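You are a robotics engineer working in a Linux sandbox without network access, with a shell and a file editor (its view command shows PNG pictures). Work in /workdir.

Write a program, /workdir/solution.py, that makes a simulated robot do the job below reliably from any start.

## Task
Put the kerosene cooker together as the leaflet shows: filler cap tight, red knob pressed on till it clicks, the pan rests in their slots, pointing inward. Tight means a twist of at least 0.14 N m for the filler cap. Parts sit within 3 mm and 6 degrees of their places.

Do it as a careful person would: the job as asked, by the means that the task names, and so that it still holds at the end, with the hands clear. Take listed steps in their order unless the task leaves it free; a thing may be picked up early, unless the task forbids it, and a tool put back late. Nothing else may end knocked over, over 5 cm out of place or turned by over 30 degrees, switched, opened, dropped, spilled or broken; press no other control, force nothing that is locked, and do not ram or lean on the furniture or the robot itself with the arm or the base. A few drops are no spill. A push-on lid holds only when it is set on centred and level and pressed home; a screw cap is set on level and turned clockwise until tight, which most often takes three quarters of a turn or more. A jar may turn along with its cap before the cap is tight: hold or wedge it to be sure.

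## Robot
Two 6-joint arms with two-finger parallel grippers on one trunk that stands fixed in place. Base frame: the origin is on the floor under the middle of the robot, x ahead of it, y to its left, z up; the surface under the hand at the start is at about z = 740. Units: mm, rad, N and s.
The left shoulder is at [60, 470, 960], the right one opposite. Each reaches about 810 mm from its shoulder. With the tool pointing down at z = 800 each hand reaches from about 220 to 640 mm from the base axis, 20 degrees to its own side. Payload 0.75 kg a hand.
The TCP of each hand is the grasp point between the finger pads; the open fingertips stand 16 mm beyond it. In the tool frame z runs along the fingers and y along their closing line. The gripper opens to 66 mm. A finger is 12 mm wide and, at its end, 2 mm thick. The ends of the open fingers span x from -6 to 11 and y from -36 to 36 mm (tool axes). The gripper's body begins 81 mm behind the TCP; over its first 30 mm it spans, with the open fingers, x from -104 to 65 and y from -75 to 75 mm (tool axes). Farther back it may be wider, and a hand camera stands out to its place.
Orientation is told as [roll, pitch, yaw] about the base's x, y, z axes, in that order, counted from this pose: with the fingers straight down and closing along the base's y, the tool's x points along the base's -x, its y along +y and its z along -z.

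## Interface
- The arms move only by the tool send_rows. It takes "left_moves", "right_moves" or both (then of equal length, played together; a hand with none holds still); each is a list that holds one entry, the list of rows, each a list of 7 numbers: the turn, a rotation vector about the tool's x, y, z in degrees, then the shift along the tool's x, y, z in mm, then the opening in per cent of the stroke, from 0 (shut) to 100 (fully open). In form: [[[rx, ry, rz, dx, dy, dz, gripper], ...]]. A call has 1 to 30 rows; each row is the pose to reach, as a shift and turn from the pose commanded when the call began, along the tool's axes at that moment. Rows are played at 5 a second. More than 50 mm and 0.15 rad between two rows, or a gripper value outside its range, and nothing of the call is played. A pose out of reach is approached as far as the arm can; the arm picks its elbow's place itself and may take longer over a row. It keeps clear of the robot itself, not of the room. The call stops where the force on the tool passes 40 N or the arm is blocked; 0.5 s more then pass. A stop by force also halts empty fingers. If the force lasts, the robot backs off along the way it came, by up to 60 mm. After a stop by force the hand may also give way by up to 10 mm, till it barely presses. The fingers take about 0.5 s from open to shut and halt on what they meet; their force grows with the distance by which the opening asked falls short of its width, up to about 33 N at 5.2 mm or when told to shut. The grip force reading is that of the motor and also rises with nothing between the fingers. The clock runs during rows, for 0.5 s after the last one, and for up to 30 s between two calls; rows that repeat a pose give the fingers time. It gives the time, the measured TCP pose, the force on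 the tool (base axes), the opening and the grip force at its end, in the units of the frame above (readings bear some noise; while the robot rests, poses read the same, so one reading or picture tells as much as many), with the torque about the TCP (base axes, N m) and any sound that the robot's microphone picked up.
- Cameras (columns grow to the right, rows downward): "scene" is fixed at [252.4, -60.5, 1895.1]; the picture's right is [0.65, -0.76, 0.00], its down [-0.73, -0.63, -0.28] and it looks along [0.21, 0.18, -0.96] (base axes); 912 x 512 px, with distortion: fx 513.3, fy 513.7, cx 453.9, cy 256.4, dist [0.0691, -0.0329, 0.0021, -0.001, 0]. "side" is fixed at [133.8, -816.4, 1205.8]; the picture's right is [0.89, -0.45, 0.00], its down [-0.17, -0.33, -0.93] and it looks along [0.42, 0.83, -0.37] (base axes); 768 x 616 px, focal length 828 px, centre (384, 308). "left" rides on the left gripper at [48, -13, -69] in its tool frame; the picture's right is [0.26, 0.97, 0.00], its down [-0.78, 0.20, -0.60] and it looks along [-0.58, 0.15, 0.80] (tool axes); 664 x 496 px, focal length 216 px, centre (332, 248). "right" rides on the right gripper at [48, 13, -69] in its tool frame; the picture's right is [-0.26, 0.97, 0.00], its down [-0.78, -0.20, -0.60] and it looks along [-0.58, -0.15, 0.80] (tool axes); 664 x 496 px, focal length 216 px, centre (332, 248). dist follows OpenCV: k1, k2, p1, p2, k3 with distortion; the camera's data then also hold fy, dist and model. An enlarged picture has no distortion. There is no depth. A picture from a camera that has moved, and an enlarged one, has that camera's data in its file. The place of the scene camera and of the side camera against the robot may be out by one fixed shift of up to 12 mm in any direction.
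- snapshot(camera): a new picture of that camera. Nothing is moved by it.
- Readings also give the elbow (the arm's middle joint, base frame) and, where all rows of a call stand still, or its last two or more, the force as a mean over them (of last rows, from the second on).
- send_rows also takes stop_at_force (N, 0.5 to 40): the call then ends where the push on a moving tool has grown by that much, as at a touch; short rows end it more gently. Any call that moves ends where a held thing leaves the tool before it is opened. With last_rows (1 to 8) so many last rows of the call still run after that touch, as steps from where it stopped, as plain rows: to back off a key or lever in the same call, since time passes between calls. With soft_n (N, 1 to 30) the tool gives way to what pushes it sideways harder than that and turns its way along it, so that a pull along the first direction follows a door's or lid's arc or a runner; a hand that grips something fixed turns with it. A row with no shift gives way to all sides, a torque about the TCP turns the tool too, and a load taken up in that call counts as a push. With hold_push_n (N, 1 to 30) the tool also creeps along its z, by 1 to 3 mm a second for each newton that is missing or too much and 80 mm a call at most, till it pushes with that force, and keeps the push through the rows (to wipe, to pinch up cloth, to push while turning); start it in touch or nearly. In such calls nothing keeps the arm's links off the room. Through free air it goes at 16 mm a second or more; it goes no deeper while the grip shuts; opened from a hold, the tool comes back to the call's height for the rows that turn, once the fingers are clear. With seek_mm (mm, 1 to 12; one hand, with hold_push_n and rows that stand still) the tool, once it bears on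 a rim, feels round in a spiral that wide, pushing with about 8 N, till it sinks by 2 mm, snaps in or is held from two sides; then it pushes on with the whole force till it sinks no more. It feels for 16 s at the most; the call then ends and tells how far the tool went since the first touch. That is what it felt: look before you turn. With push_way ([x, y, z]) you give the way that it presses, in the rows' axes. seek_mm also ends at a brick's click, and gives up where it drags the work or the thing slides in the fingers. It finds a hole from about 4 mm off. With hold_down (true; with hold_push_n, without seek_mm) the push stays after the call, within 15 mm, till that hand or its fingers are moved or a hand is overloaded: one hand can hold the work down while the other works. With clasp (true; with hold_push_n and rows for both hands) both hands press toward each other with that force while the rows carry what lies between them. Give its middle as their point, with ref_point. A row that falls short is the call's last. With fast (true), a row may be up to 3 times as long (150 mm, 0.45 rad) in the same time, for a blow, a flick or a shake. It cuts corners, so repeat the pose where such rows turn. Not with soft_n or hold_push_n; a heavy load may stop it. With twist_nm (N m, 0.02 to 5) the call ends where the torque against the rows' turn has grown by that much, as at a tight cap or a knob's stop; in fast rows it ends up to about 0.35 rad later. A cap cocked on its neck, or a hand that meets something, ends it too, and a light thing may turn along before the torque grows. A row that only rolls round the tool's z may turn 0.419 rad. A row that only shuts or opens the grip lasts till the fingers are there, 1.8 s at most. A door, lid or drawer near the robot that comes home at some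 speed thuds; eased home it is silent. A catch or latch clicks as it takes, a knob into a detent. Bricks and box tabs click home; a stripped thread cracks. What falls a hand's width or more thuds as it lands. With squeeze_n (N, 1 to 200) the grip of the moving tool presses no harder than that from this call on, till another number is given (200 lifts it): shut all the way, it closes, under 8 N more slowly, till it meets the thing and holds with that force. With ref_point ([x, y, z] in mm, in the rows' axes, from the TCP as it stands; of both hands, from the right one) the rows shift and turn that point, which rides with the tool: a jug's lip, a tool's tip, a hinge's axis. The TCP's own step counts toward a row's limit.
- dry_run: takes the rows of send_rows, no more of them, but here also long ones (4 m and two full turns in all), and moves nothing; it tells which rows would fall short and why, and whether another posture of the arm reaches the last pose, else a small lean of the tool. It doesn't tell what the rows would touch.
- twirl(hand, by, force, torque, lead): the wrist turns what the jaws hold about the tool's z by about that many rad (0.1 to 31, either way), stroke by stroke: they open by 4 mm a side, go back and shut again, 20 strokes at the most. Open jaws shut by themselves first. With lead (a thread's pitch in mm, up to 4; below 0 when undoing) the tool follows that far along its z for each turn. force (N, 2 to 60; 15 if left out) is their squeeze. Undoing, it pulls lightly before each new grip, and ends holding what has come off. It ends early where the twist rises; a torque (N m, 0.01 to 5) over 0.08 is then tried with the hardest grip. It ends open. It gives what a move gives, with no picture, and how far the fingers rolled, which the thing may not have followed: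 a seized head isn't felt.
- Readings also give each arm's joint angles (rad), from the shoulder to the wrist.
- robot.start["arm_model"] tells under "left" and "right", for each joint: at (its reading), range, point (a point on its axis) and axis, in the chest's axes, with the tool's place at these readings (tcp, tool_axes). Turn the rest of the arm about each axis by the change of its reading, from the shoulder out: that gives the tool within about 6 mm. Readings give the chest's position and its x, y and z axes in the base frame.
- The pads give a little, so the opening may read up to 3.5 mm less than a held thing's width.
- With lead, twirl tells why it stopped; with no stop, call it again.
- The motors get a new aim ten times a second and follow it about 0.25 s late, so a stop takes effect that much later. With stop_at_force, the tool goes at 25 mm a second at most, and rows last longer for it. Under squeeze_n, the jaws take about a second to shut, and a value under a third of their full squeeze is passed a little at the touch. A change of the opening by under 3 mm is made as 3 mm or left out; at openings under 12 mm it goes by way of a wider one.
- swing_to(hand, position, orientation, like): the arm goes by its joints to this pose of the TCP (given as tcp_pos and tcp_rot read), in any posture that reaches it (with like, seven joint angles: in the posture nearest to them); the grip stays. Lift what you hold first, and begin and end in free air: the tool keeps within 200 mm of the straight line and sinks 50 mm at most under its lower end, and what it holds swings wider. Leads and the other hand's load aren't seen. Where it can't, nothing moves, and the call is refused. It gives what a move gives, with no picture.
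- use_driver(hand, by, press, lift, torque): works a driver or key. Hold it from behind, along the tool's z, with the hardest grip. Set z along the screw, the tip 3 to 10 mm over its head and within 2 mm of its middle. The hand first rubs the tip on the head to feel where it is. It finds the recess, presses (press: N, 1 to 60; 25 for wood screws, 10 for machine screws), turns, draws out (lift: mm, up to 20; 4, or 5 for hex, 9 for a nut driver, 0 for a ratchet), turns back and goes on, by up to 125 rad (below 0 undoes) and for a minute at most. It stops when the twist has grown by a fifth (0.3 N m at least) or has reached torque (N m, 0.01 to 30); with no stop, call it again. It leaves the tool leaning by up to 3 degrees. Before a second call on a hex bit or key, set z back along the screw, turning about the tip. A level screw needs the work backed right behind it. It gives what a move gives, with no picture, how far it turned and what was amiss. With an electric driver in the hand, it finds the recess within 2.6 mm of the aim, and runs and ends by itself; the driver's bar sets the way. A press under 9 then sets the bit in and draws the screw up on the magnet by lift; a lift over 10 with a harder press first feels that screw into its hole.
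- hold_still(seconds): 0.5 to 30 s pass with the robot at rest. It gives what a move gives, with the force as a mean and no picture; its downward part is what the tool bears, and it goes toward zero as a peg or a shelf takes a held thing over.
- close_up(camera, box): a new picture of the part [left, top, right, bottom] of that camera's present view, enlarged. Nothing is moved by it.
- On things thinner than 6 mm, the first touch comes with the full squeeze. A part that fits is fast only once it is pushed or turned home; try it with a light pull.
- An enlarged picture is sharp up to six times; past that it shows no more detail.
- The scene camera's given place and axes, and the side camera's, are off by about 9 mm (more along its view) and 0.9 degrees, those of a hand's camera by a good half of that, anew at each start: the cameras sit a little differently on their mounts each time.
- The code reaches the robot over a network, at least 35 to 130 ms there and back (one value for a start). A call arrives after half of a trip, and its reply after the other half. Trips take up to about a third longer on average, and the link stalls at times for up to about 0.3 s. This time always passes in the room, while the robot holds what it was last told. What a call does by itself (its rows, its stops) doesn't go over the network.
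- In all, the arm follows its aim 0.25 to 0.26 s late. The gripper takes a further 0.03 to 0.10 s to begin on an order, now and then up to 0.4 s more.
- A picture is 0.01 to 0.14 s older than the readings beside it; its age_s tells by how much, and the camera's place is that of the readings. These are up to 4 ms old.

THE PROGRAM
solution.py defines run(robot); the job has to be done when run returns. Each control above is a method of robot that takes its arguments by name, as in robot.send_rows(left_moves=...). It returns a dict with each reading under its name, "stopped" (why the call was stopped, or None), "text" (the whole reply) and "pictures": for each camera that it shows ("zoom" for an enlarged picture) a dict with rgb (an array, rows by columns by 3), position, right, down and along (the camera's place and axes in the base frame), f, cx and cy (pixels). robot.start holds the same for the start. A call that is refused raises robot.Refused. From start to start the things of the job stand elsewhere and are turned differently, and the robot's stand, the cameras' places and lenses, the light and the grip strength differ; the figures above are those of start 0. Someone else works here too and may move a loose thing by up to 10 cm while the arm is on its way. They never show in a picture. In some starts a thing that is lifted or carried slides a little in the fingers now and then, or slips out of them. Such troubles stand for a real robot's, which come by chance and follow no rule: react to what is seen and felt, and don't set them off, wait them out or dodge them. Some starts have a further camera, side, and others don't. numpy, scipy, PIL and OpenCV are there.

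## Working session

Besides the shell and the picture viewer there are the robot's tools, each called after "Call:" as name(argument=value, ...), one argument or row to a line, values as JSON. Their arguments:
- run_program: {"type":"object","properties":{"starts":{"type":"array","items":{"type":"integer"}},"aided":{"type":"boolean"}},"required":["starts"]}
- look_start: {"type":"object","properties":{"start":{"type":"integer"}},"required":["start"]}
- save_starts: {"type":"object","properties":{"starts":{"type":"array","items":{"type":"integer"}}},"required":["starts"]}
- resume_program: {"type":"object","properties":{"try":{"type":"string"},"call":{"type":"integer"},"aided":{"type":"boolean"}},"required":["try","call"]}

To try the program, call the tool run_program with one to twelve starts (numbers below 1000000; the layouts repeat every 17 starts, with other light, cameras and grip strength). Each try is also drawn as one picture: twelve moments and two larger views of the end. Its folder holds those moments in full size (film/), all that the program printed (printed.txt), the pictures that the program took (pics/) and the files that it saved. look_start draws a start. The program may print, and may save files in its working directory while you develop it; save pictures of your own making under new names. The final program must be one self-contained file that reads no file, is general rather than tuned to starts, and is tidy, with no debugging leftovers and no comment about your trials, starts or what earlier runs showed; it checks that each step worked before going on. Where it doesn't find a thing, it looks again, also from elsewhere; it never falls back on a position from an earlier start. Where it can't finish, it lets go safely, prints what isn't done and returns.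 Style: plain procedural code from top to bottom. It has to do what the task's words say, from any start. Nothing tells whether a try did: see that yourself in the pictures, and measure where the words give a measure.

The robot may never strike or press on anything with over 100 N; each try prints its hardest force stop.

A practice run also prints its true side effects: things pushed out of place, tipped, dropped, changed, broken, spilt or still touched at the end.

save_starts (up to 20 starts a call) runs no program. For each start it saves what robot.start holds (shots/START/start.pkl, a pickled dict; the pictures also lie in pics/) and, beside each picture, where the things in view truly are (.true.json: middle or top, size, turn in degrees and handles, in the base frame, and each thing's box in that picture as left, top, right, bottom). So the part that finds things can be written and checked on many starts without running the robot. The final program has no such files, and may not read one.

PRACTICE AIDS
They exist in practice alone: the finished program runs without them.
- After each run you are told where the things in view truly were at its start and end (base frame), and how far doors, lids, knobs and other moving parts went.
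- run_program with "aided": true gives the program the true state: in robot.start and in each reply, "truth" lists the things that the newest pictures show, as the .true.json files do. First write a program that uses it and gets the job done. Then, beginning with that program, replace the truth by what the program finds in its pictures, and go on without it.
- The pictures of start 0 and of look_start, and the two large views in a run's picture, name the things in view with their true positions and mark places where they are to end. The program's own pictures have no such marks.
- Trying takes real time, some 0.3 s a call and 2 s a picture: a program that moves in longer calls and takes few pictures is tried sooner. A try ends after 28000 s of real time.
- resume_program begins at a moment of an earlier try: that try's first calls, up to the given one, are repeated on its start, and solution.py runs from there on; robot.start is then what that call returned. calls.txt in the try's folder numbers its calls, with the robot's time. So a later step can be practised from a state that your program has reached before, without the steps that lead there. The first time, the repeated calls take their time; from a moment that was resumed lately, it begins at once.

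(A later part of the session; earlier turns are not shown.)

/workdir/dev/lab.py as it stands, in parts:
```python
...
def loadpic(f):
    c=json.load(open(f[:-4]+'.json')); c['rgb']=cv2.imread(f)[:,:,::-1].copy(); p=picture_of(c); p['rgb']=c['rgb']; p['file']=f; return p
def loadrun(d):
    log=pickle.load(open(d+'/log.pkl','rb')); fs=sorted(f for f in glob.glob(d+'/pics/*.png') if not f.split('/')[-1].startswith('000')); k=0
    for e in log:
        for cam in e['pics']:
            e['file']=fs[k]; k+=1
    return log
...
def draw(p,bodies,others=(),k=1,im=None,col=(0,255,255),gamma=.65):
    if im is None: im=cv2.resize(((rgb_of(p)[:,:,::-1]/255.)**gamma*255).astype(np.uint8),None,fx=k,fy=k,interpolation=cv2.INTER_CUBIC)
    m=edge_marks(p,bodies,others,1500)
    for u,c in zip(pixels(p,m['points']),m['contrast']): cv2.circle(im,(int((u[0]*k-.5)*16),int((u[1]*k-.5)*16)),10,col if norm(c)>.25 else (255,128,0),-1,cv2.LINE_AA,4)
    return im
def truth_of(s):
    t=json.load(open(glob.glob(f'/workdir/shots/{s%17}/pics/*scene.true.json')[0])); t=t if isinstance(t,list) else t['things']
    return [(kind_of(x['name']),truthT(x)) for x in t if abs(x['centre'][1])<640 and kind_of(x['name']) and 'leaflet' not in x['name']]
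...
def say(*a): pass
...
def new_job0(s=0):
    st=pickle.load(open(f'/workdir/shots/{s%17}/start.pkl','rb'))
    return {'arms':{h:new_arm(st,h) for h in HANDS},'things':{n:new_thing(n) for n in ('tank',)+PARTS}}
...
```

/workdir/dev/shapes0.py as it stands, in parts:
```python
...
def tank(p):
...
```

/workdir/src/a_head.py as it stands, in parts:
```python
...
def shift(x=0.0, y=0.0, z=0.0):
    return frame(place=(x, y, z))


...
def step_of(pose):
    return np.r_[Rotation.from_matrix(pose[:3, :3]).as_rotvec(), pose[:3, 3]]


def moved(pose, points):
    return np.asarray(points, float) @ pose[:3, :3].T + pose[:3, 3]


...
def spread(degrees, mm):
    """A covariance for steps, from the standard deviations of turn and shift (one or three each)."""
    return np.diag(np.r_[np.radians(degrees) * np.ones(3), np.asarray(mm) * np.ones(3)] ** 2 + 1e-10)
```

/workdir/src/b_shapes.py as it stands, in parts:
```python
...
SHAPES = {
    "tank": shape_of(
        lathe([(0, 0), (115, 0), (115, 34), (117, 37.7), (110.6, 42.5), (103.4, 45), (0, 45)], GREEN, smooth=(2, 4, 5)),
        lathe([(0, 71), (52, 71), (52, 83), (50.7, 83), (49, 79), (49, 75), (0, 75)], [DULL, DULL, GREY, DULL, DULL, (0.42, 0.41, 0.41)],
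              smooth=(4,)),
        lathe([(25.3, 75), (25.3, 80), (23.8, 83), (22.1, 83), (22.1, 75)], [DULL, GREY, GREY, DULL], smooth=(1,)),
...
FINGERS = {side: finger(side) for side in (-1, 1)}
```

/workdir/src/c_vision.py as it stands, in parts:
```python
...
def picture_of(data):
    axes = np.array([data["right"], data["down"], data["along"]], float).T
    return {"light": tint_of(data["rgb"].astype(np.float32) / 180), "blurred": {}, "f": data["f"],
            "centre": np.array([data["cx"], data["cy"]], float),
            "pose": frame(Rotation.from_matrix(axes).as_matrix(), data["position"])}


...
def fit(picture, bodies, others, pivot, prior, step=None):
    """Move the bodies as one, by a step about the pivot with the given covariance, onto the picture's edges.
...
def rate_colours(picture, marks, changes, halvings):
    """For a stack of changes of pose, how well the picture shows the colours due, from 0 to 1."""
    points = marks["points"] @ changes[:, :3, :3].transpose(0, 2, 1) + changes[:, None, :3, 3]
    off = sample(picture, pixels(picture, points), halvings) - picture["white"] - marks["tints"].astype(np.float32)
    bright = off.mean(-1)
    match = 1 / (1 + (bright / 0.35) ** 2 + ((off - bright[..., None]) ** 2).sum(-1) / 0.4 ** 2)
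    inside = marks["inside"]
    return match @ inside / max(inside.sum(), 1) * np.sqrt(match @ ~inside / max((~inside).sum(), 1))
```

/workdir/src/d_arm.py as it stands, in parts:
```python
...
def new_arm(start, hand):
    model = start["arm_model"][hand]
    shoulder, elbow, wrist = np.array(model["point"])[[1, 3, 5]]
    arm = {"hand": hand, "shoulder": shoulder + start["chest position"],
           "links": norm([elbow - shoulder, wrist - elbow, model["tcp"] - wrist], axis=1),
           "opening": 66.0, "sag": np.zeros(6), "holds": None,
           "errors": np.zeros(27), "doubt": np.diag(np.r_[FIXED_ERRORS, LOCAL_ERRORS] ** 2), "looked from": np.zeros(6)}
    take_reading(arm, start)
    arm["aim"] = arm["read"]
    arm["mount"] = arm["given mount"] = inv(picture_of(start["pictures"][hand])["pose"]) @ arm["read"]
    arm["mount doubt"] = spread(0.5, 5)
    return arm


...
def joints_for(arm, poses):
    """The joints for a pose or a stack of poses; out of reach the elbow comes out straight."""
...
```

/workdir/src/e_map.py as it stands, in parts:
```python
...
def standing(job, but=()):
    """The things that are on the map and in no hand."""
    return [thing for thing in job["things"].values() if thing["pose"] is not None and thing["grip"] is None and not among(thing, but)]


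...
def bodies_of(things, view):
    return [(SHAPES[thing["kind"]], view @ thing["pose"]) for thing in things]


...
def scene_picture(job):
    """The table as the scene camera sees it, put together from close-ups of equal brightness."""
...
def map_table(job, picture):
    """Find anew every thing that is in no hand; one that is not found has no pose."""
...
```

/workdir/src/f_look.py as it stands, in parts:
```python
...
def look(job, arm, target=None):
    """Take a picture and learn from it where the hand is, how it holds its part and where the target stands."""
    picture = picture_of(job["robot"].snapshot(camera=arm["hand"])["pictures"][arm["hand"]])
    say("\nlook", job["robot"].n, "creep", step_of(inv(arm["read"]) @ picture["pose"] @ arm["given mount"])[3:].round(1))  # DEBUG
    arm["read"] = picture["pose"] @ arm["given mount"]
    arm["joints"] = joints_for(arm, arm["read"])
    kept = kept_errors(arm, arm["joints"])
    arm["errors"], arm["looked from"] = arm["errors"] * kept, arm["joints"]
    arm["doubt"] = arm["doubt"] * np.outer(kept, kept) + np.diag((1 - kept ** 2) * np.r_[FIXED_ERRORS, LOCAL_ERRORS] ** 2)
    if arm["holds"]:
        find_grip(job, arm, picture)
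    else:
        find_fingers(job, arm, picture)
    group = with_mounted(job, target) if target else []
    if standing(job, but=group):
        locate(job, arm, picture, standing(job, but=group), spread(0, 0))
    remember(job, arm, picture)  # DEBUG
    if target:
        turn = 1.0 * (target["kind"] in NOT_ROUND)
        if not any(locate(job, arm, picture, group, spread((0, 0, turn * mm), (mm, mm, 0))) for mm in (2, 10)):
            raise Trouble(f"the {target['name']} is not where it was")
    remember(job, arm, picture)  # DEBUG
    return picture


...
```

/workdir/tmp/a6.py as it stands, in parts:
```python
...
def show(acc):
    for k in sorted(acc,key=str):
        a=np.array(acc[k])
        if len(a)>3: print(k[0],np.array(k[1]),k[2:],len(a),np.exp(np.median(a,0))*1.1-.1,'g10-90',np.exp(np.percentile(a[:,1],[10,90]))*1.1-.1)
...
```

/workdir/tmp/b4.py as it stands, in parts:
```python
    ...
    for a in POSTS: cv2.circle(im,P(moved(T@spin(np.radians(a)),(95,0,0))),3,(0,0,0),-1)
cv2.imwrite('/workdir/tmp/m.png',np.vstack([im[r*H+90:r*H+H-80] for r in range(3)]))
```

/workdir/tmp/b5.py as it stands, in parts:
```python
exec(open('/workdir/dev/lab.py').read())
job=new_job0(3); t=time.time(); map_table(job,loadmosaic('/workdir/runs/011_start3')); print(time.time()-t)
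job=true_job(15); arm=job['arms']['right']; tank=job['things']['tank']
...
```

Call:
run_program(
  starts=[15],
)

```text
start 15: the program ran to its end; ended at 63 s after 43 calls; force stops 0; side effects: none; picture: runs/012_start15/film.png
truly, at the start (base frame, mm): kerosene cooker tank middle [423.0, -32.0, 829.0], turned -88.0 degrees; narrow flame sleeve middle [410.0, -480.0, 777.0], turned -166.0 degrees; flame spreader middle [281.0, -307.0, 752.0], turned -54.0 degrees; wide flame sleeve middle [599.0, -83.0, 775.0], turned -5.0 degrees; heat drum middle [497.0, -309.0, 780.0], turned -62.0 degrees; cooker top ring middle [541.0, 239.0, 749.0], turned -105.0 degrees; pan rest middle [379.0, 190.0, 757.0], turned -148.0 degrees; pan rest middle [261.0, 96.0, 757.0], turned 114.0 degrees; pan rest middle [311.0, 346.0, 757.0], turned 15.0 degrees; filler cap middle [366.0, -289.0, 749.0], turned -179.0 degrees; wick lever knob middle [577.0, -159.0, 751.0], turned -5.0 degrees
truly, at the end (base frame, mm): kerosene cooker tank middle [423.0, -32.0, 829.0], turned -88.0 degrees; narrow flame sleeve middle [423.0, -16.0, 857.0], turned -148.0 degrees; flame spreader middle [281.0, -307.0, 752.0], turned -54.0 degrees; wide flame sleeve middle [599.0, -83.0, 775.0], turned -5.0 degrees; heat drum middle [497.0, -309.0, 780.0], turned -62.0 degrees; cooker top ring middle [541.0, 239.0, 749.0], turned -105.0 degrees; pan rest middle [379.0, 190.0, 757.0], turned -148.0 degrees; pan rest middle [261.0, 96.0, 757.0], turned 114.0 degrees; pan rest middle [311.0, 346.0, 757.0], turned 15.0 degrees; filler cap middle [366.0, -289.0, 749.0], turned -179.0 degrees; wick lever knob middle [577.0, -159.0, 751.0], turned -5.0 degrees; cooker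 leaflet middle [777.0, 196.0, 873.0], turned -90.0 degrees
tank 0.41
ring 0.5 [555. 243.]; narrow sleeve 0.44 [ 421. -473.]; knob 0.33 [ 588. -154.]; cap 0.31 [ 378. -282.]; drum 0.29 [ 509. -302.]; wide sleeve 0.28 [612. -78.]; rest 1 0.52 [326. 351.]; rest 2 0.49 [393. 195.]; rest 3 0.14 [652. 245.]; Traceback (most recent call last):
  File "solution.py", line 1117, in run
    plan=plan_move(job,arm,th,same_poses(name,tank['pose']@SEATS[name]),ENTRIES[name][0]); say('cost',plan['cost'],'tilt',np.degrees(np.arccos(-plan['grip'][2,2])))
  File "solution.py", line 1011, in plan_move
    grips, starts = grips_for(kind), same_poses(kind, thing["pose"])
                                     ~~~~~~~~~~^^^^^^^^^^^^^^^^^^^^^
  File "solution.py", line 985, in same_poses
    return [pose @ spin(np.radians(angle)) for angle in range(0, 360, {"ring": 120, "rest": 360, "tank": 360}.get(kind, 15))]
            ~~~~~^~~~~~~~~~~~~~~~~~~~~~~~~
ValueError: matmul: Input operand 0 does not have enough dimensions (has 0, gufunc core with signature (n?,k),(k,m?)->(n?,m?) requires 1)
```

```bash
cd /workdir && cat runs/012_start15/said.txt; ls runs/012_start15/pics | head -40 | tr '\n' ' '
```

```text
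==== narrow sleeve | cost 1.9429361803697183 tilt 15.999999999999972 | 
look 14 creep [ 0.8 -0.3  0.4] | fingers [0.9 0.5] [ 0.3 -0.   0.2 -2.1  0.1  0.6] | tank 9 0.73 388 [-1.2  0.9  3.  10.2  4.7  0.5] | narrow sleeve 1 0.72 624 [-2.1 -0.2 -1.2 -4.  -8.5  6.8] | 
look 18 creep [-0.  -0.4 -0.2] | fingers [1.  0.9] [ 0.3 -0.2 -0.2 -4.3 -2.2  6.7] | tank 9 0.83 318 [-1.   0.  -0.3  0.5  4.  -2.5] | narrow sleeve 1 0.74 649 [ 0.4  0.4 -0.   2.3 -1.4 -3.9] | miss [-3.9 -1.2  7.3] 0.6 | 
look 20 creep [ 0.9 -0.3 -0.3] | fingers [1.  0.9] [ 0.  -0.  -0.   0.   0.   0.1] | tank 9 0.75 313 [ 0.   0.1 -0.1  0.4  0.4  0.1] | narrow sleeve 1 0.74 620 [-0.   0.1  0.   0.2  0.  -0.3] | miss [-1.1  0.5  0.8] 0.3 | 
look 22 creep [0.4 0.2 0. ] | fingers [1.  0.9] [-0. -0.  0.  0.  0. -0.] | tank 9 0.67 245 [ 0.  -0.   0.  -0.2 -0.1 -0.1] | narrow sleeve 1 0.72 682 [ 0.1  0.  -0.   0.1  0.2 -0.8] | miss [-0.4 -0.   0.8] 0.2 | width 38.7 | 
look 25 creep [ 0.7 -0.  -0.2] | grip 0.74 [ 0.3 -0.1 -0.2 -0.5 -0.4  0.2] | tank 9 0.83 271 [-0.1  0.  -0.1  0.2  0.8 -0.1] | 
look 27 creep [1. 0. 0.] | grip 0.68 [-0.1  0.7  0.1  0.6  0.1 -0.6] | cap 8 0.61 1305 [-0.6  0.6 -0.6  5.3  6.2  0.4] | tank 1 0.77 2871 [ 0.1  0.3 -0.2 -2.4  1.5 -3.8] | 
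look 32 creep [ 0.7 -0.3 -0.1] | grip 0.72 [-0.2 -0.   0.1 -0.   0.1  0. ] | cap 8 0.64 1108 [-0.2  0.2  0.1 -0.1  0.   2.3] | tank 1 0.74 2921 [ 0.2  0.   0.2 -1.  -0.2 -2.6] | miss [-0.3  1.5  0.2] 0.3 | 
look 38 creep [ 0.8 -0.1 -0. ] | grip 0.76 [ 0.1 -0.  -0.   0.  -0.  -0.1] | cap 8 0.67 1103 [-0.1  0.2  0.   0.3  0.3  1.9] | tank 1 0.74 2974 [ 0.1 -0.1 -0.  -0.4 -0.2 -2. ] | miss [0.2 0.2 0.9] 0.3 | 
look 40 creep [ 0.6 -0.1 -0.2] | grip 0.77 [ 0.2  0.9 -0.1 -0.1 -0.  -0. ] | cap 8 0.67 1058 [-0.   0.1  0.   0.3 -0.2  1.9] | tank 1 0.73 3041 [ 0.1 -0.1  0.  -0.7  0.1 -2.2] | down (array([-0.1, -0.4,  0.2]), np.float64(0.005021095301714047)) [2.7, 3.4, 6.4] | 
look 43 creep [ 0.9  0.1 -0.2] | fingers [0.9 1. ] [ 0.1 -0.   0.1 -0.1  0.1  0. ] | cap 8 0.69 1288 [-0.2  0.2 -0.   0.3  0.7  1.9] | tank 2 0.72 3561 [ 0.1 -0.1 -0.1 -0.3  0.  -2. ] | measure 0.72 [ 0.2  0.7 -0.  -0.1 -0.1 -0.9] | seated [ 0.1  0.9  0.1  0.3  0.1 -1.1] | 
==== spreader | 000_left.json 000_left.png 000_right.json 000_right.png 000_scene.json 000_scene.png 000_side.json 000_side.png 005_scene.json 005_scene.png 006_zoom.json 006_zoom.png 007_zoom.json 007_zoom.png 008_zoom.json 008_zoom.png 009_zoom.json 009_zoom.png 010_zoom.json 010_zoom.png 011_zoom.json 011_zoom.png 012_zoom.json 012_zoom.png 013_zoom.json 013_zoom.png 014_zoom.json 014_zoom.png 017_right.json 017_right.png 021_right.json 021_right.png 023_right.json 023_right.png 026_right.json 026_right.png 029_right.json 029_right.png 032_right.json 032_right.png 
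```

```bash
cd /workdir && cat > dev/show.py <<'EOF'
# show.py run n1 n2 ... : hand pictures of these calls with the believed shapes drawn in
exec(open('/workdir/dev/lab.py').read())
d=glob.glob('/workdir/runs/'+sys.argv[1])[0]; log=loadrun(d); looks=pickle.load(open(d+'/looks.pkl','rb')); ims=[]
crop='-c' in sys.argv; raw='-r' in sys.argv
for n in [int(a) for a in sys.argv[2:] if a[0]!='-']:
    e=log[n-1]; p=loadpic(e['file']); L=looks.get(n); k=2 if crop else 1
    B=[]
    if L:
        B=[(SHAPES[a],L['view']@T) for a,T in L['things']]+[(FINGERS[s],L['mount']@shift(0,s*L['width']/2)) for s in(-1,1)]
        if L['held']: B.append((SHAPES[L['held'][0]],L['mount']@L['held'][1]))
    im=draw(p,B,k=k) if B and not raw else cv2.resize((255*(p['rgb'][:,:,::-1]/255.)**.65).astype(np.uint8),None,fx=k,fy=k,interpolation=cv2.INTER_CUBIC)
    im=im[250:746,332:996].copy() if crop else cv2.resize(im,(664,496)); cv2.putText(im,str(n),(5,20),0,.7,(0,0,255),2); ims.append(im)
c=min(len(ims),3)
while len(ims)%c: ims.append(0*ims[0])
cv2.imwrite('/workdir/tmp/m.png',np.vstack([np.hstack(ims[i:i+c]) for i in range(0,len(ims),c)]))
EOF
cat runs/012_start15/calls.txt | cut -c1-60 | awk '{printf "%s ; ", $0}' | cut -c1-2500
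```

```text
1 6.7 s send_rows ; 2 13.3 s send_rows ; 3 13.4 s snapshot ; 4 13.5 s close_up ; 5 13.7 s close_up ; 6 13.8 s close_up ; 7 13.9 s close_up ; 8 14.0 s close_up ; 9 14.1 s close_up ; 10 14.2 s close_up ; 11 14.3 s close_up ; 12 14.4 s close_up ; 13 36.5 s send_rows ; 14 36.6 s snapshot ; 15 37.9 s send_rows ; 16 38.7 s send_rows ; 17 39.5 s send_rows ; 18 39.5 s snapshot ; 19 40.6 s send_rows ; 20 40.7 s snapshot ; 21 41.9 s send_rows ; 22 42.0 s snapshot ; 23 43.8 s send_rows ; 24 44.8 s send_rows ; 25 44.8 s snapshot ; 26 49.9 s send_rows ; 27 49.9 s snapshot ; 28 51.6 s send_rows ; 29 52.4 s send_rows ; 30 53.1 s send_rows ; 31 53.9 s send_rows ; 32 54.0 s snapshot ; 33 55.1 s send_rows ; 34 55.9 s send_rows ; 35 56.6 s send_rows ; 36 57.4 s send_rows ; 37 58.2 s send_rows ; 38 58.2 s snapshot ; 39 60.3 s send_rows ; 40 60.4 s snapshot ; 41 61.6 s send_rows ; 42 63.2 s send_rows ; 43 63.2 s snapshot ; 
```

```bash
cd /workdir && python3 dev/show.py '012_start15' 3 22 25 38 40 43
```

```text
(no output)
```

View /workdir/tmp/m.png

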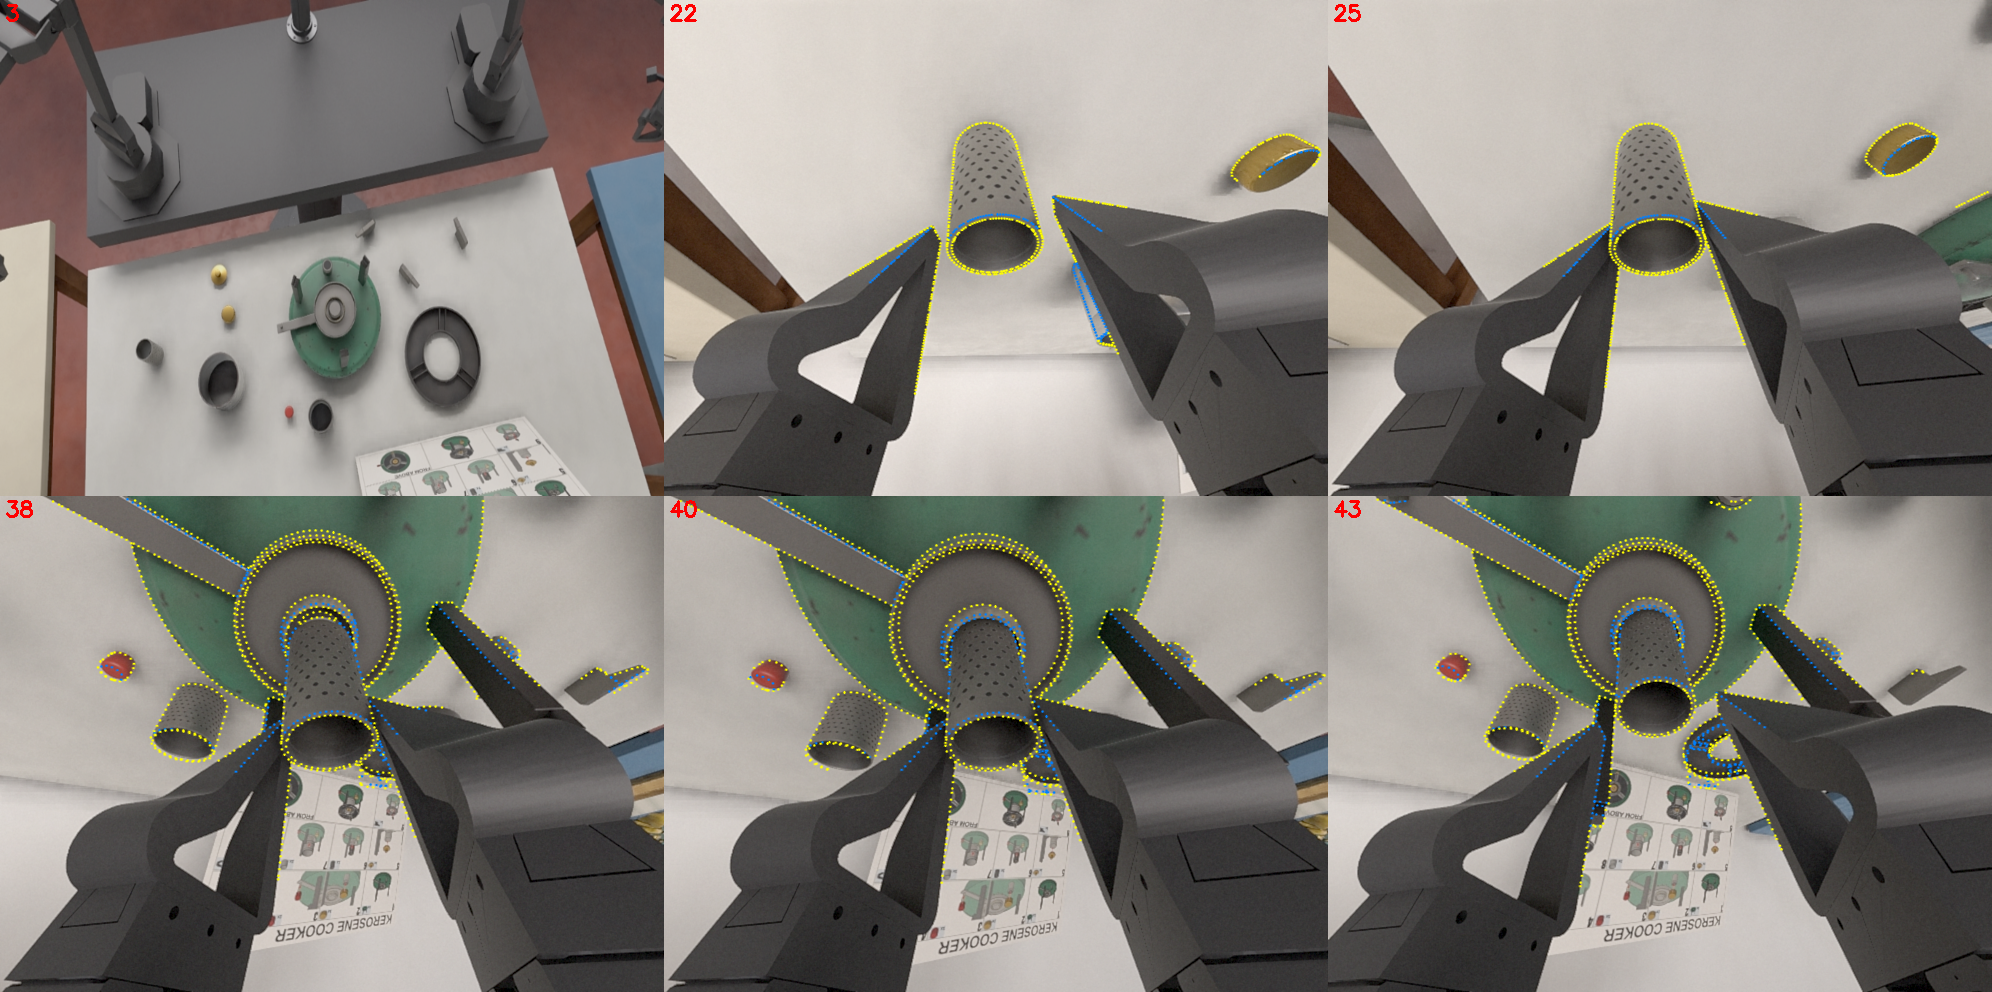

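View /workdir/runs/012_start15/film.png

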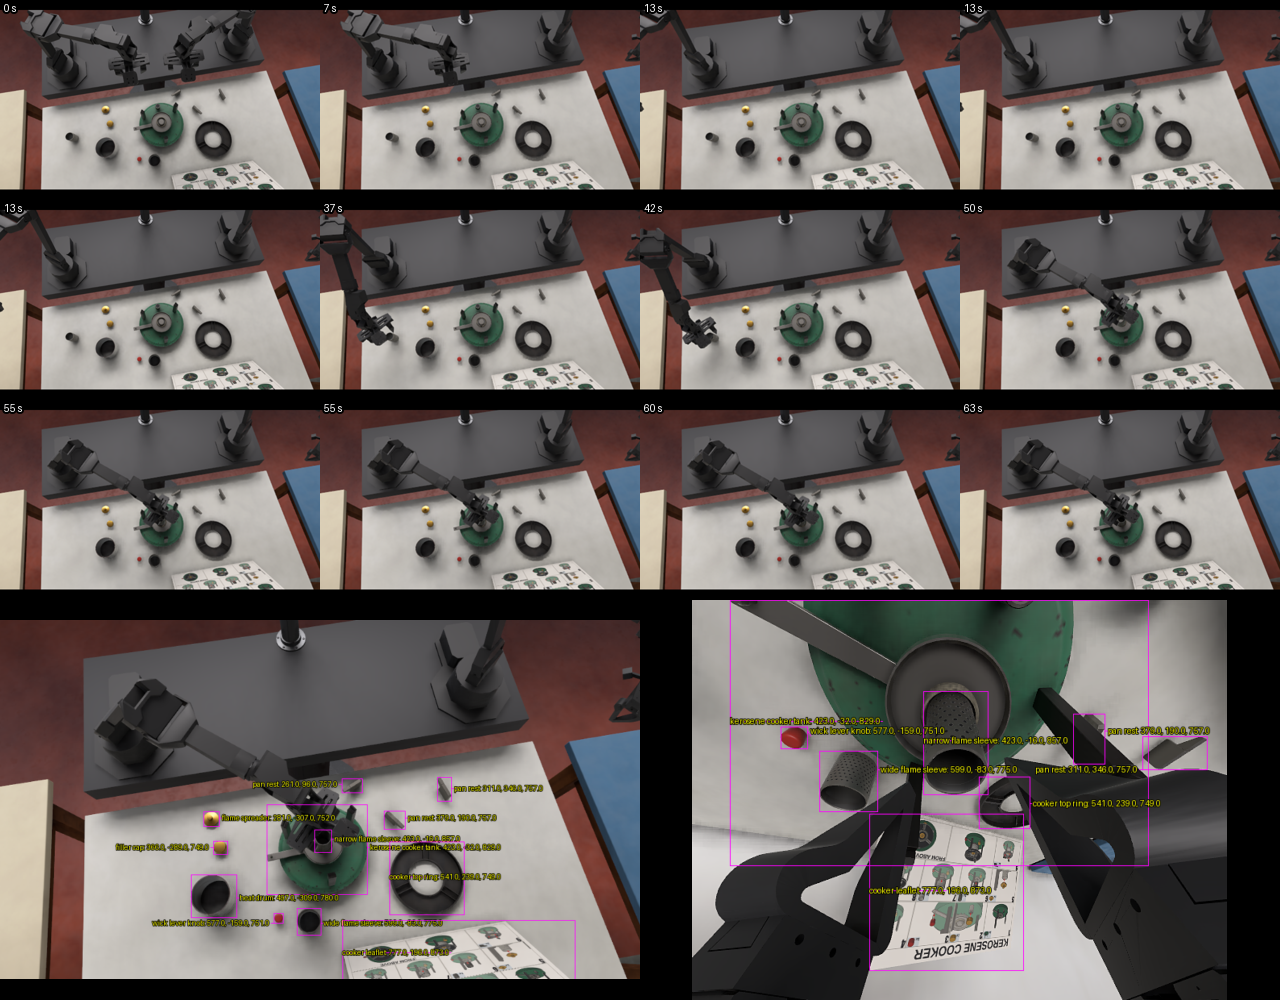

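```bash
cd /workdir && ls runs/012_start15 runs/012_start15/film; python3 -c "
import json,glob
t=json.load(open(glob.glob('shots/15/pics/*scene.true.json')[0])); t=t if isinstance(t,list) else t['things']
for x in t[:12]: print(x)
"
```

```text
runs/012_start15:
calls.txt
film
film.png
log.pkl
looks.pkl
pics
printed.txt
said.txt
solution.py

runs/012_start15/film:
00_0s.png
01_7s.png
02_13s.png
03_13s.png
04_13s.png
05_37s.png
06_42s.png
07_50s.png
08_55s.png
09_55s.png
10_60s.png
11_63s.png
{'name': 'kerosene cooker tank', 'centre': [423.0, -32.0, 829.0], 'size': [263.0, 234.0, 177.0], 'yaw': -88.0, 'tilt': 0, 'foot_top_z': [740.0, 917.0], 'box': [380, 263, 523, 391]}
{'name': 'narrow flame sleeve', 'centre': [410.0, -480.0, 777.0], 'size': [40.0, 40.0, 75.0], 'yaw': -166.0, 'tilt': 0, 'foot_top_z': [740.0, 815.0], 'box': [186, 349, 225, 378]}
{'name': 'flame spreader', 'centre': [281.0, -307.0, 752.0], 'size': [42.0, 42.0, 24.0], 'yaw': -54.0, 'tilt': 0, 'foot_top_z': [740.0, 764.0], 'box': [290, 273, 312, 294]}
{'name': 'wide flame sleeve', 'centre': [599.0, -83.0, 775.0], 'size': [58.0, 58.0, 70.0], 'yaw': -5.0, 'tilt': 0, 'foot_top_z': [740.0, 810.0], 'box': [423, 411, 457, 449]}
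{'name': 'heat drum', 'centre': [497.0, -309.0, 780.0], 'size': [96.0, 96.0, 80.0], 'yaw': -62.0, 'tilt': 0, 'foot_top_z': [740.0, 820.0], 'box': [272, 363, 337, 424]}
{'name': 'cooker top ring', 'centre': [541.0, 239.0, 749.0], 'size': [188.0, 188.0, 18.0], 'yaw': -105.0, 'tilt': 0, 'foot_top_z': [740.0, 758.0], 'box': [555, 316, 661, 420]}
{'name': 'pan rest', 'centre': [379.0, 190.0, 757.0], 'size': [62.0, 10.0, 35.0], 'yaw': -148.0, 'tilt': 0, 'foot_top_z': [740.0, 775.0], 'box': [547, 272, 577, 298]}
{'name': 'pan rest', 'centre': [261.0, 96.0, 757.0], 'size': [62.0, 10.0, 35.0], 'yaw': 114.0, 'tilt': 0, 'foot_top_z': [740.0, 775.0], 'box': [487, 226, 516, 246]}
{'name': 'pan rest', 'centre': [311.0, 346.0, 757.0], 'size': [62.0, 10.0, 35.0], 'yaw': 15.0, 'tilt': 0, 'foot_top_z': [740.0, 775.0], 'box': [623, 224, 643, 258]}
{'name': 'filler cap', 'centre': [366.0, -289.0, 749.0], 'size': [34.0, 34.0, 18.0], 'yaw': -179.0, 'tilt': 0, 'foot_top_z': [740.0, 758.0], 'box': [304, 315, 324, 334]}
{'name': 'wick lever knob', 'centre': [577.0, -159.0, 751.0], 'size': [22.0, 22.0, 22.0], 'yaw': -5.0, 'tilt': 0, 'foot_top_z': [740.0, 762.0], 'box': [390, 418, 403, 432]}
```

```bash
cd /workdir && cat > tmp/b6.py <<'EOF'
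exec(open('/workdir/dev/lab.py').read())
d='/workdir/runs/012_start15'; log=loadrun(d); looks=pickle.load(open(d+'/looks.pkl','rb'))
tr=truth_of(15); tank=[T for k,T in tr if k=='tank'][0]
for n in (27,32,40,43):
    p=loadpic(log[n-1]['file']); L=looks[n]; Tm=[T for k,T in L['things'] if k=='tank'][0]
    view=L['view']@Tm@inv(tank); fing=[(FINGERS[s],L['mount']@shift(0,s*L['width']/2)) for s in(-1,1)]
    sl=L['mount']@L['held'][1] if L['held'] else L['view']@[T for k,T in L['things'] if k=='narrow sleeve'][0]
    oth=[(SHAPES[k],view@T) for k,T in tr if k not in('tank','narrow sleeve')]
    r=fit(p,oth,fing+[(SHAPES['tank'],view@tank),(SHAPES['narrow sleeve'],sl)],view@tank@shift(z=200),spread(1,4)); v2=r['change']@view
    print(n,'others',r['step']*(57,57,57,1,1,1),r['share'],r['length'].round())
    r=fit(p,[(SHAPES['tank'],v2@tank)],fing+[(SHAPES['narrow sleeve'],sl)],v2@tank@shift(z=80),spread(1,4)); print('   tank',r['step']*(57,57,57,1,1,1),r['score'])
    r=fit(p,[(SHAPES['narrow sleeve'],sl)],fing+[(SHAPES['tank'],v2@tank)],sl,spread(2,4)); print('   sleeve',moved(inv(v2)@r['change']@sl,(0,0,37.5)),r['score'])
print(log[42]['pics']['right']['f'],log[42]['pics']['right'].keys())
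print(json.load(open(log[42]['file'][:-4]+'.json')))
EOF
python3 tmp/b6.py; python3 -c "
import cv2,numpy as np
im=cv2.imread('/workdir/runs/012_start15/pics/'+sorted(__import__('os').listdir('/workdir/runs/012_start15/pics'))[-1]); print(im.shape)
cv2.imwrite('/workdir/tmp/m.png',cv2.resize((255*(im[20:270,200:450]/255.)**.55).astype(np.uint8),None,fx=4,fy=4,interpolation=cv2.INTER_CUBIC))"
```

```text
27 others [-0.07 -0.02 -0.38  0.98  1.12 -3.63] [0.   0.66 0.   0.66 0.2  0.   0.73 0.   0.4 ] [  0. 405.   0. 366.  44.   0. 265.   0. 138.]
   tank [ 0.08 -0.04  0.33 -0.97 -1.32  3.96] 0.7728978280930282
   sleeve [435.61 -23.34 914.58] 0.6846336899575507
32 others [-0.14  0.1  -0.09  1.08  1.08 -2.94] [0.   0.69 0.   0.89 0.79 0.   0.54 0.   0.4 ] [  0. 446.   0. 182.  85.   0. 168.   0. 134.]
   tank [ 0.24 -0.05  0.04 -0.82 -0.99  3.16] 0.7487494388669748
   sleeve [421.65 -18.24 873.3 ] 0.6569488984641562
40 others [-0.05  0.06 -0.12  0.6   0.56 -2.77] [0.   0.76 0.   0.86 0.86 0.   0.61 0.   0.47] [  0. 380.   0. 187.  65.   0. 173.   0. 157.]
   tank [ 0.22  0.05  0.09 -0.43 -0.6   2.95] 0.7267549847106491
   sleeve [421.93 -16.59 855.19] 0.6861353378953171
43 others [-0.2   0.13 -0.08  1.17  1.25 -2.74] [0.   0.69 0.   0.77 0.76 0.   0.89 0.   0.45] [  0. 433.   0. 537.  74.   0.  39.   0. 142.]
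   tank [ 0.34 -0.02  0.05 -0.83 -0.98  2.95] 0.750813436225019
   sleeve [422.51 -15.61 853.87] 0.7048683213491309
216.5 dict_keys(['position', 'right', 'down', 'along', 'f', 'cx', 'cy', 'age_s'])
{'position': [377.1, -66.7, 968.9], 'right': [-0.5303, 0.8418, 0.1001], 'down': [0.6052, 0.2933, 0.7402], 'along': [0.5937, 0.453, -0.665], 'f': 216.5, 'cx': 332.0, 'cy': 248.0, 'age_s': 0.029}
(496, 664, 3)
```

View /workdir/tmp/m.png

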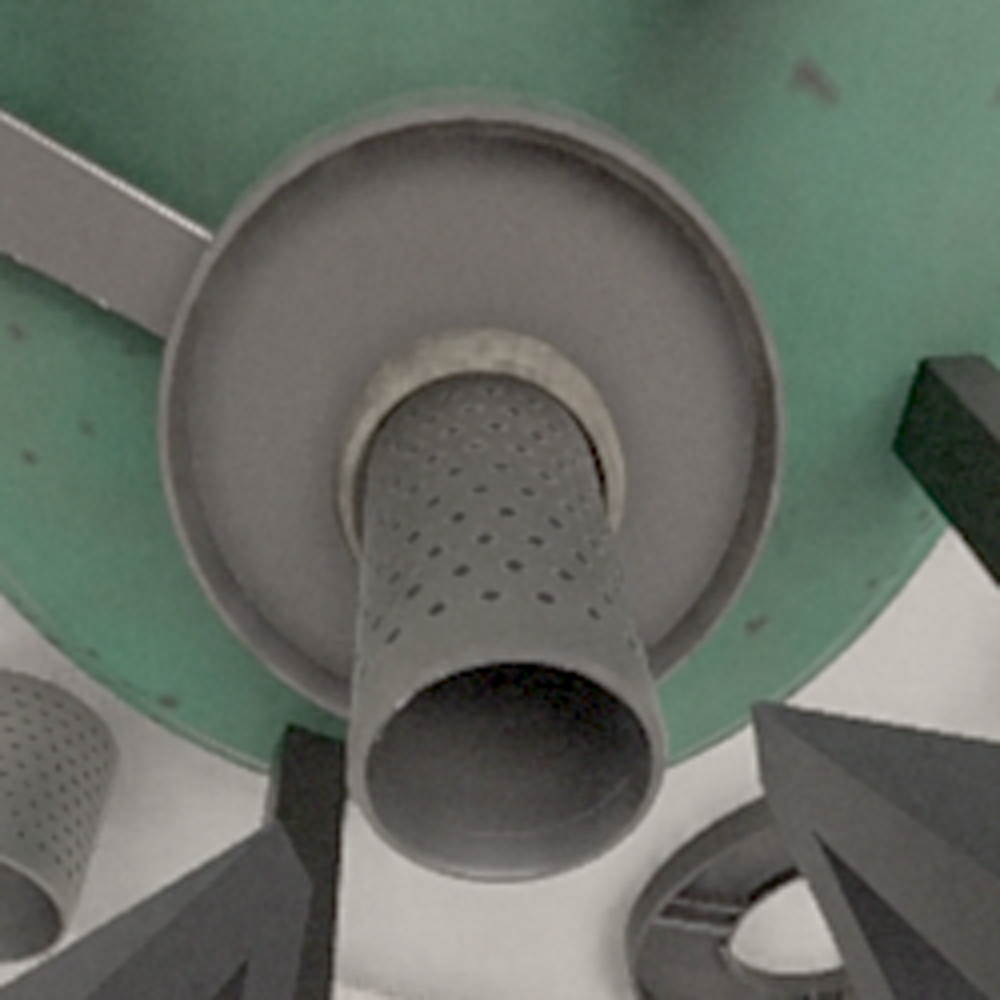

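```bash
cd /workdir && cat >> dev/lab.py <<'EOF'
class Replay:
    def __init__(s,d,n=0):
        s.log=loadrun(d); s.i=[i for i,e in enumerate(s.log) if e['name']=='snapshot' and e['args']['camera']=='scene'][n]
    def nxt(s,**k):
        e=s.log[s.i]; s.i+=1; c=list(e['pics'])[0]; return {'pictures':{c:dict(e['pics'][c],rgb=cv2.imread(e['file'])[:,:,::-1].copy())}}
    snapshot=close_up=nxt
def mosaic_of(d,n=0): return scene_picture({'robot':Replay(d,n)})
EOF
python3 - <<'EOF'
c=open('/workdir/src/c_vision.py').read()
c=c.replace('''    bright = off.mean(-1)
    match = 1 / (1 + (bright / 0.35) ** 2 + ((off - bright[..., None]) ** 2).sum(-1) / 0.4 ** 2)
''','''    bright, leeway = off.mean(-1), 1 + 1.5 * marks["tints"].std(1)
    match = 1 / (1 + ((bright / 0.35) ** 2 + ((off - bright[..., None]) ** 2).sum(-1) / 0.4 ** 2) / leeway ** 2)
''')
open('/workdir/src/c_vision.py','w').write(c)
f=open('/workdir/src/f_look.py').read()
f=f.replace('''    say("\\nlook", job["robot"].n, "creep", step_of(inv(arm["read"]) @ picture["pose"] @ arm["given mount"])[3:].round(1))  # DEBUG
    arm["read"] = picture["pose"] @ arm["given mount"]
    arm["joints"] = joints_for(arm, arm["read"])
''','''    say("\\nlook", job["robot"].n)  # DEBUG
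''')
open('/workdir/src/f_look.py','w').write(f)
d=open('/workdir/src/d_arm.py').read()
d=d.replace('''    arm["mount"] = arm["given mount"] = inv(picture_of(start["pictures"][hand])["pose"]) @ arm["read"]
    arm["mount doubt"] = spread(0.5, 5)
''','''    arm["mount"], arm["mount doubt"] = inv(picture_of(start["pictures"][hand])["pose"]) @ arm["read"], spread(0.5, 5)
''')
open('/workdir/src/d_arm.py','w').write(d)
EOF
cat > tmp/b7.py <<'EOF'
exec(open('/workdir/dev/lab.py').read())
d=glob.glob('/workdir/runs/'+sys.argv[1])[0]; p=mosaic_of(d); job=new_job0(0)
_o=offers_for
def offers_for(job,p,kind):
    o=_o(job,p,kind); print('\n  ',kind,[(round(float(a),2),*b[:2,3].round().tolist()) for a,b,c in sorted(o,key=lambda x:-x[0])[:5]],end=''); return o
map_table(job,p); print(job['top'].round(2)[job['top'][:,0]<-.9])
im=draw(p,bodies_of(standing(job),job['scene'])); cv2.imwrite('/workdir/tmp/m.png',im[::1,::1])
EOF
python3 tmp/b7.py 012_start15
```

```text
tank 0.46

   ring [(0.5, 555.0, 243.0)]ring 0.5 [555. 243.]; 
   cap [(0.41, 378.0, -282.0), (0.09, 302.0, -300.0), (0.05, 594.0, -157.0), (0.0, 294.0, -321.0)]
   drum [(0.29, 509.0, -302.0), (0.06, 494.0, -327.0), (0.04, 264.0, 85.0), (0.03, 615.0, -59.0)]
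   knob [(0.47, 588.0, -154.0), (0.09, 380.0, -288.0)]
   narrow sleeve [(0.44, 421.0, -473.0), (0.08, 285.0, 104.0), (0.04, 631.0, 192.0), (0.03, 338.0, 352.0)]
   spreader [(0.15, 380.0, -285.0), (0.11, 294.0, -299.0), (0.07, 292.0, -316.0), (0.03, 598.0, -157.0)]
   wide sleeve [(0.28, 612.0, -78.0), (0.07, 431.0, -472.0), (0.06, 276.0, 99.0), (0.05, 486.0, -301.0)]knob 0.47 [ 588. -154.]; narrow sleeve 0.44 [ 421. -473.]; cap 0.41 [ 378. -282.]; drum 0.29 [ 509. -302.]; wide sleeve 0.28 [612. -78.]; 
   rest [(0.53, 326.0, 351.0), (0.49, 393.0, 195.0), (0.49, 327.0, 352.0), (0.29, 326.0, 351.0), (0.29, 393.0, 195.0)]
   spreader [(0.16, 292.0, -300.0), (0.07, 292.0, -316.0), (0.05, 392.0, -284.0), (0.04, 338.0, 351.0)]rest 1 0.53 [326. 351.]; rest 2 0.49 [393. 195.]; 
   rest [(0.27, 349.0, 356.0), (0.14, 652.0, 245.0), (0.13, 460.0, -300.0), (0.11, 655.0, 262.0), (0.11, 432.0, -459.0)]
   spreader [(0.09, 294.0, -300.0), (0.07, 292.0, -316.0), (0.04, 391.0, -285.0), (0.01, 597.0, -151.0)][[ -1.     0.   224.  ]
 [ -1.     0.   225.89]]
```

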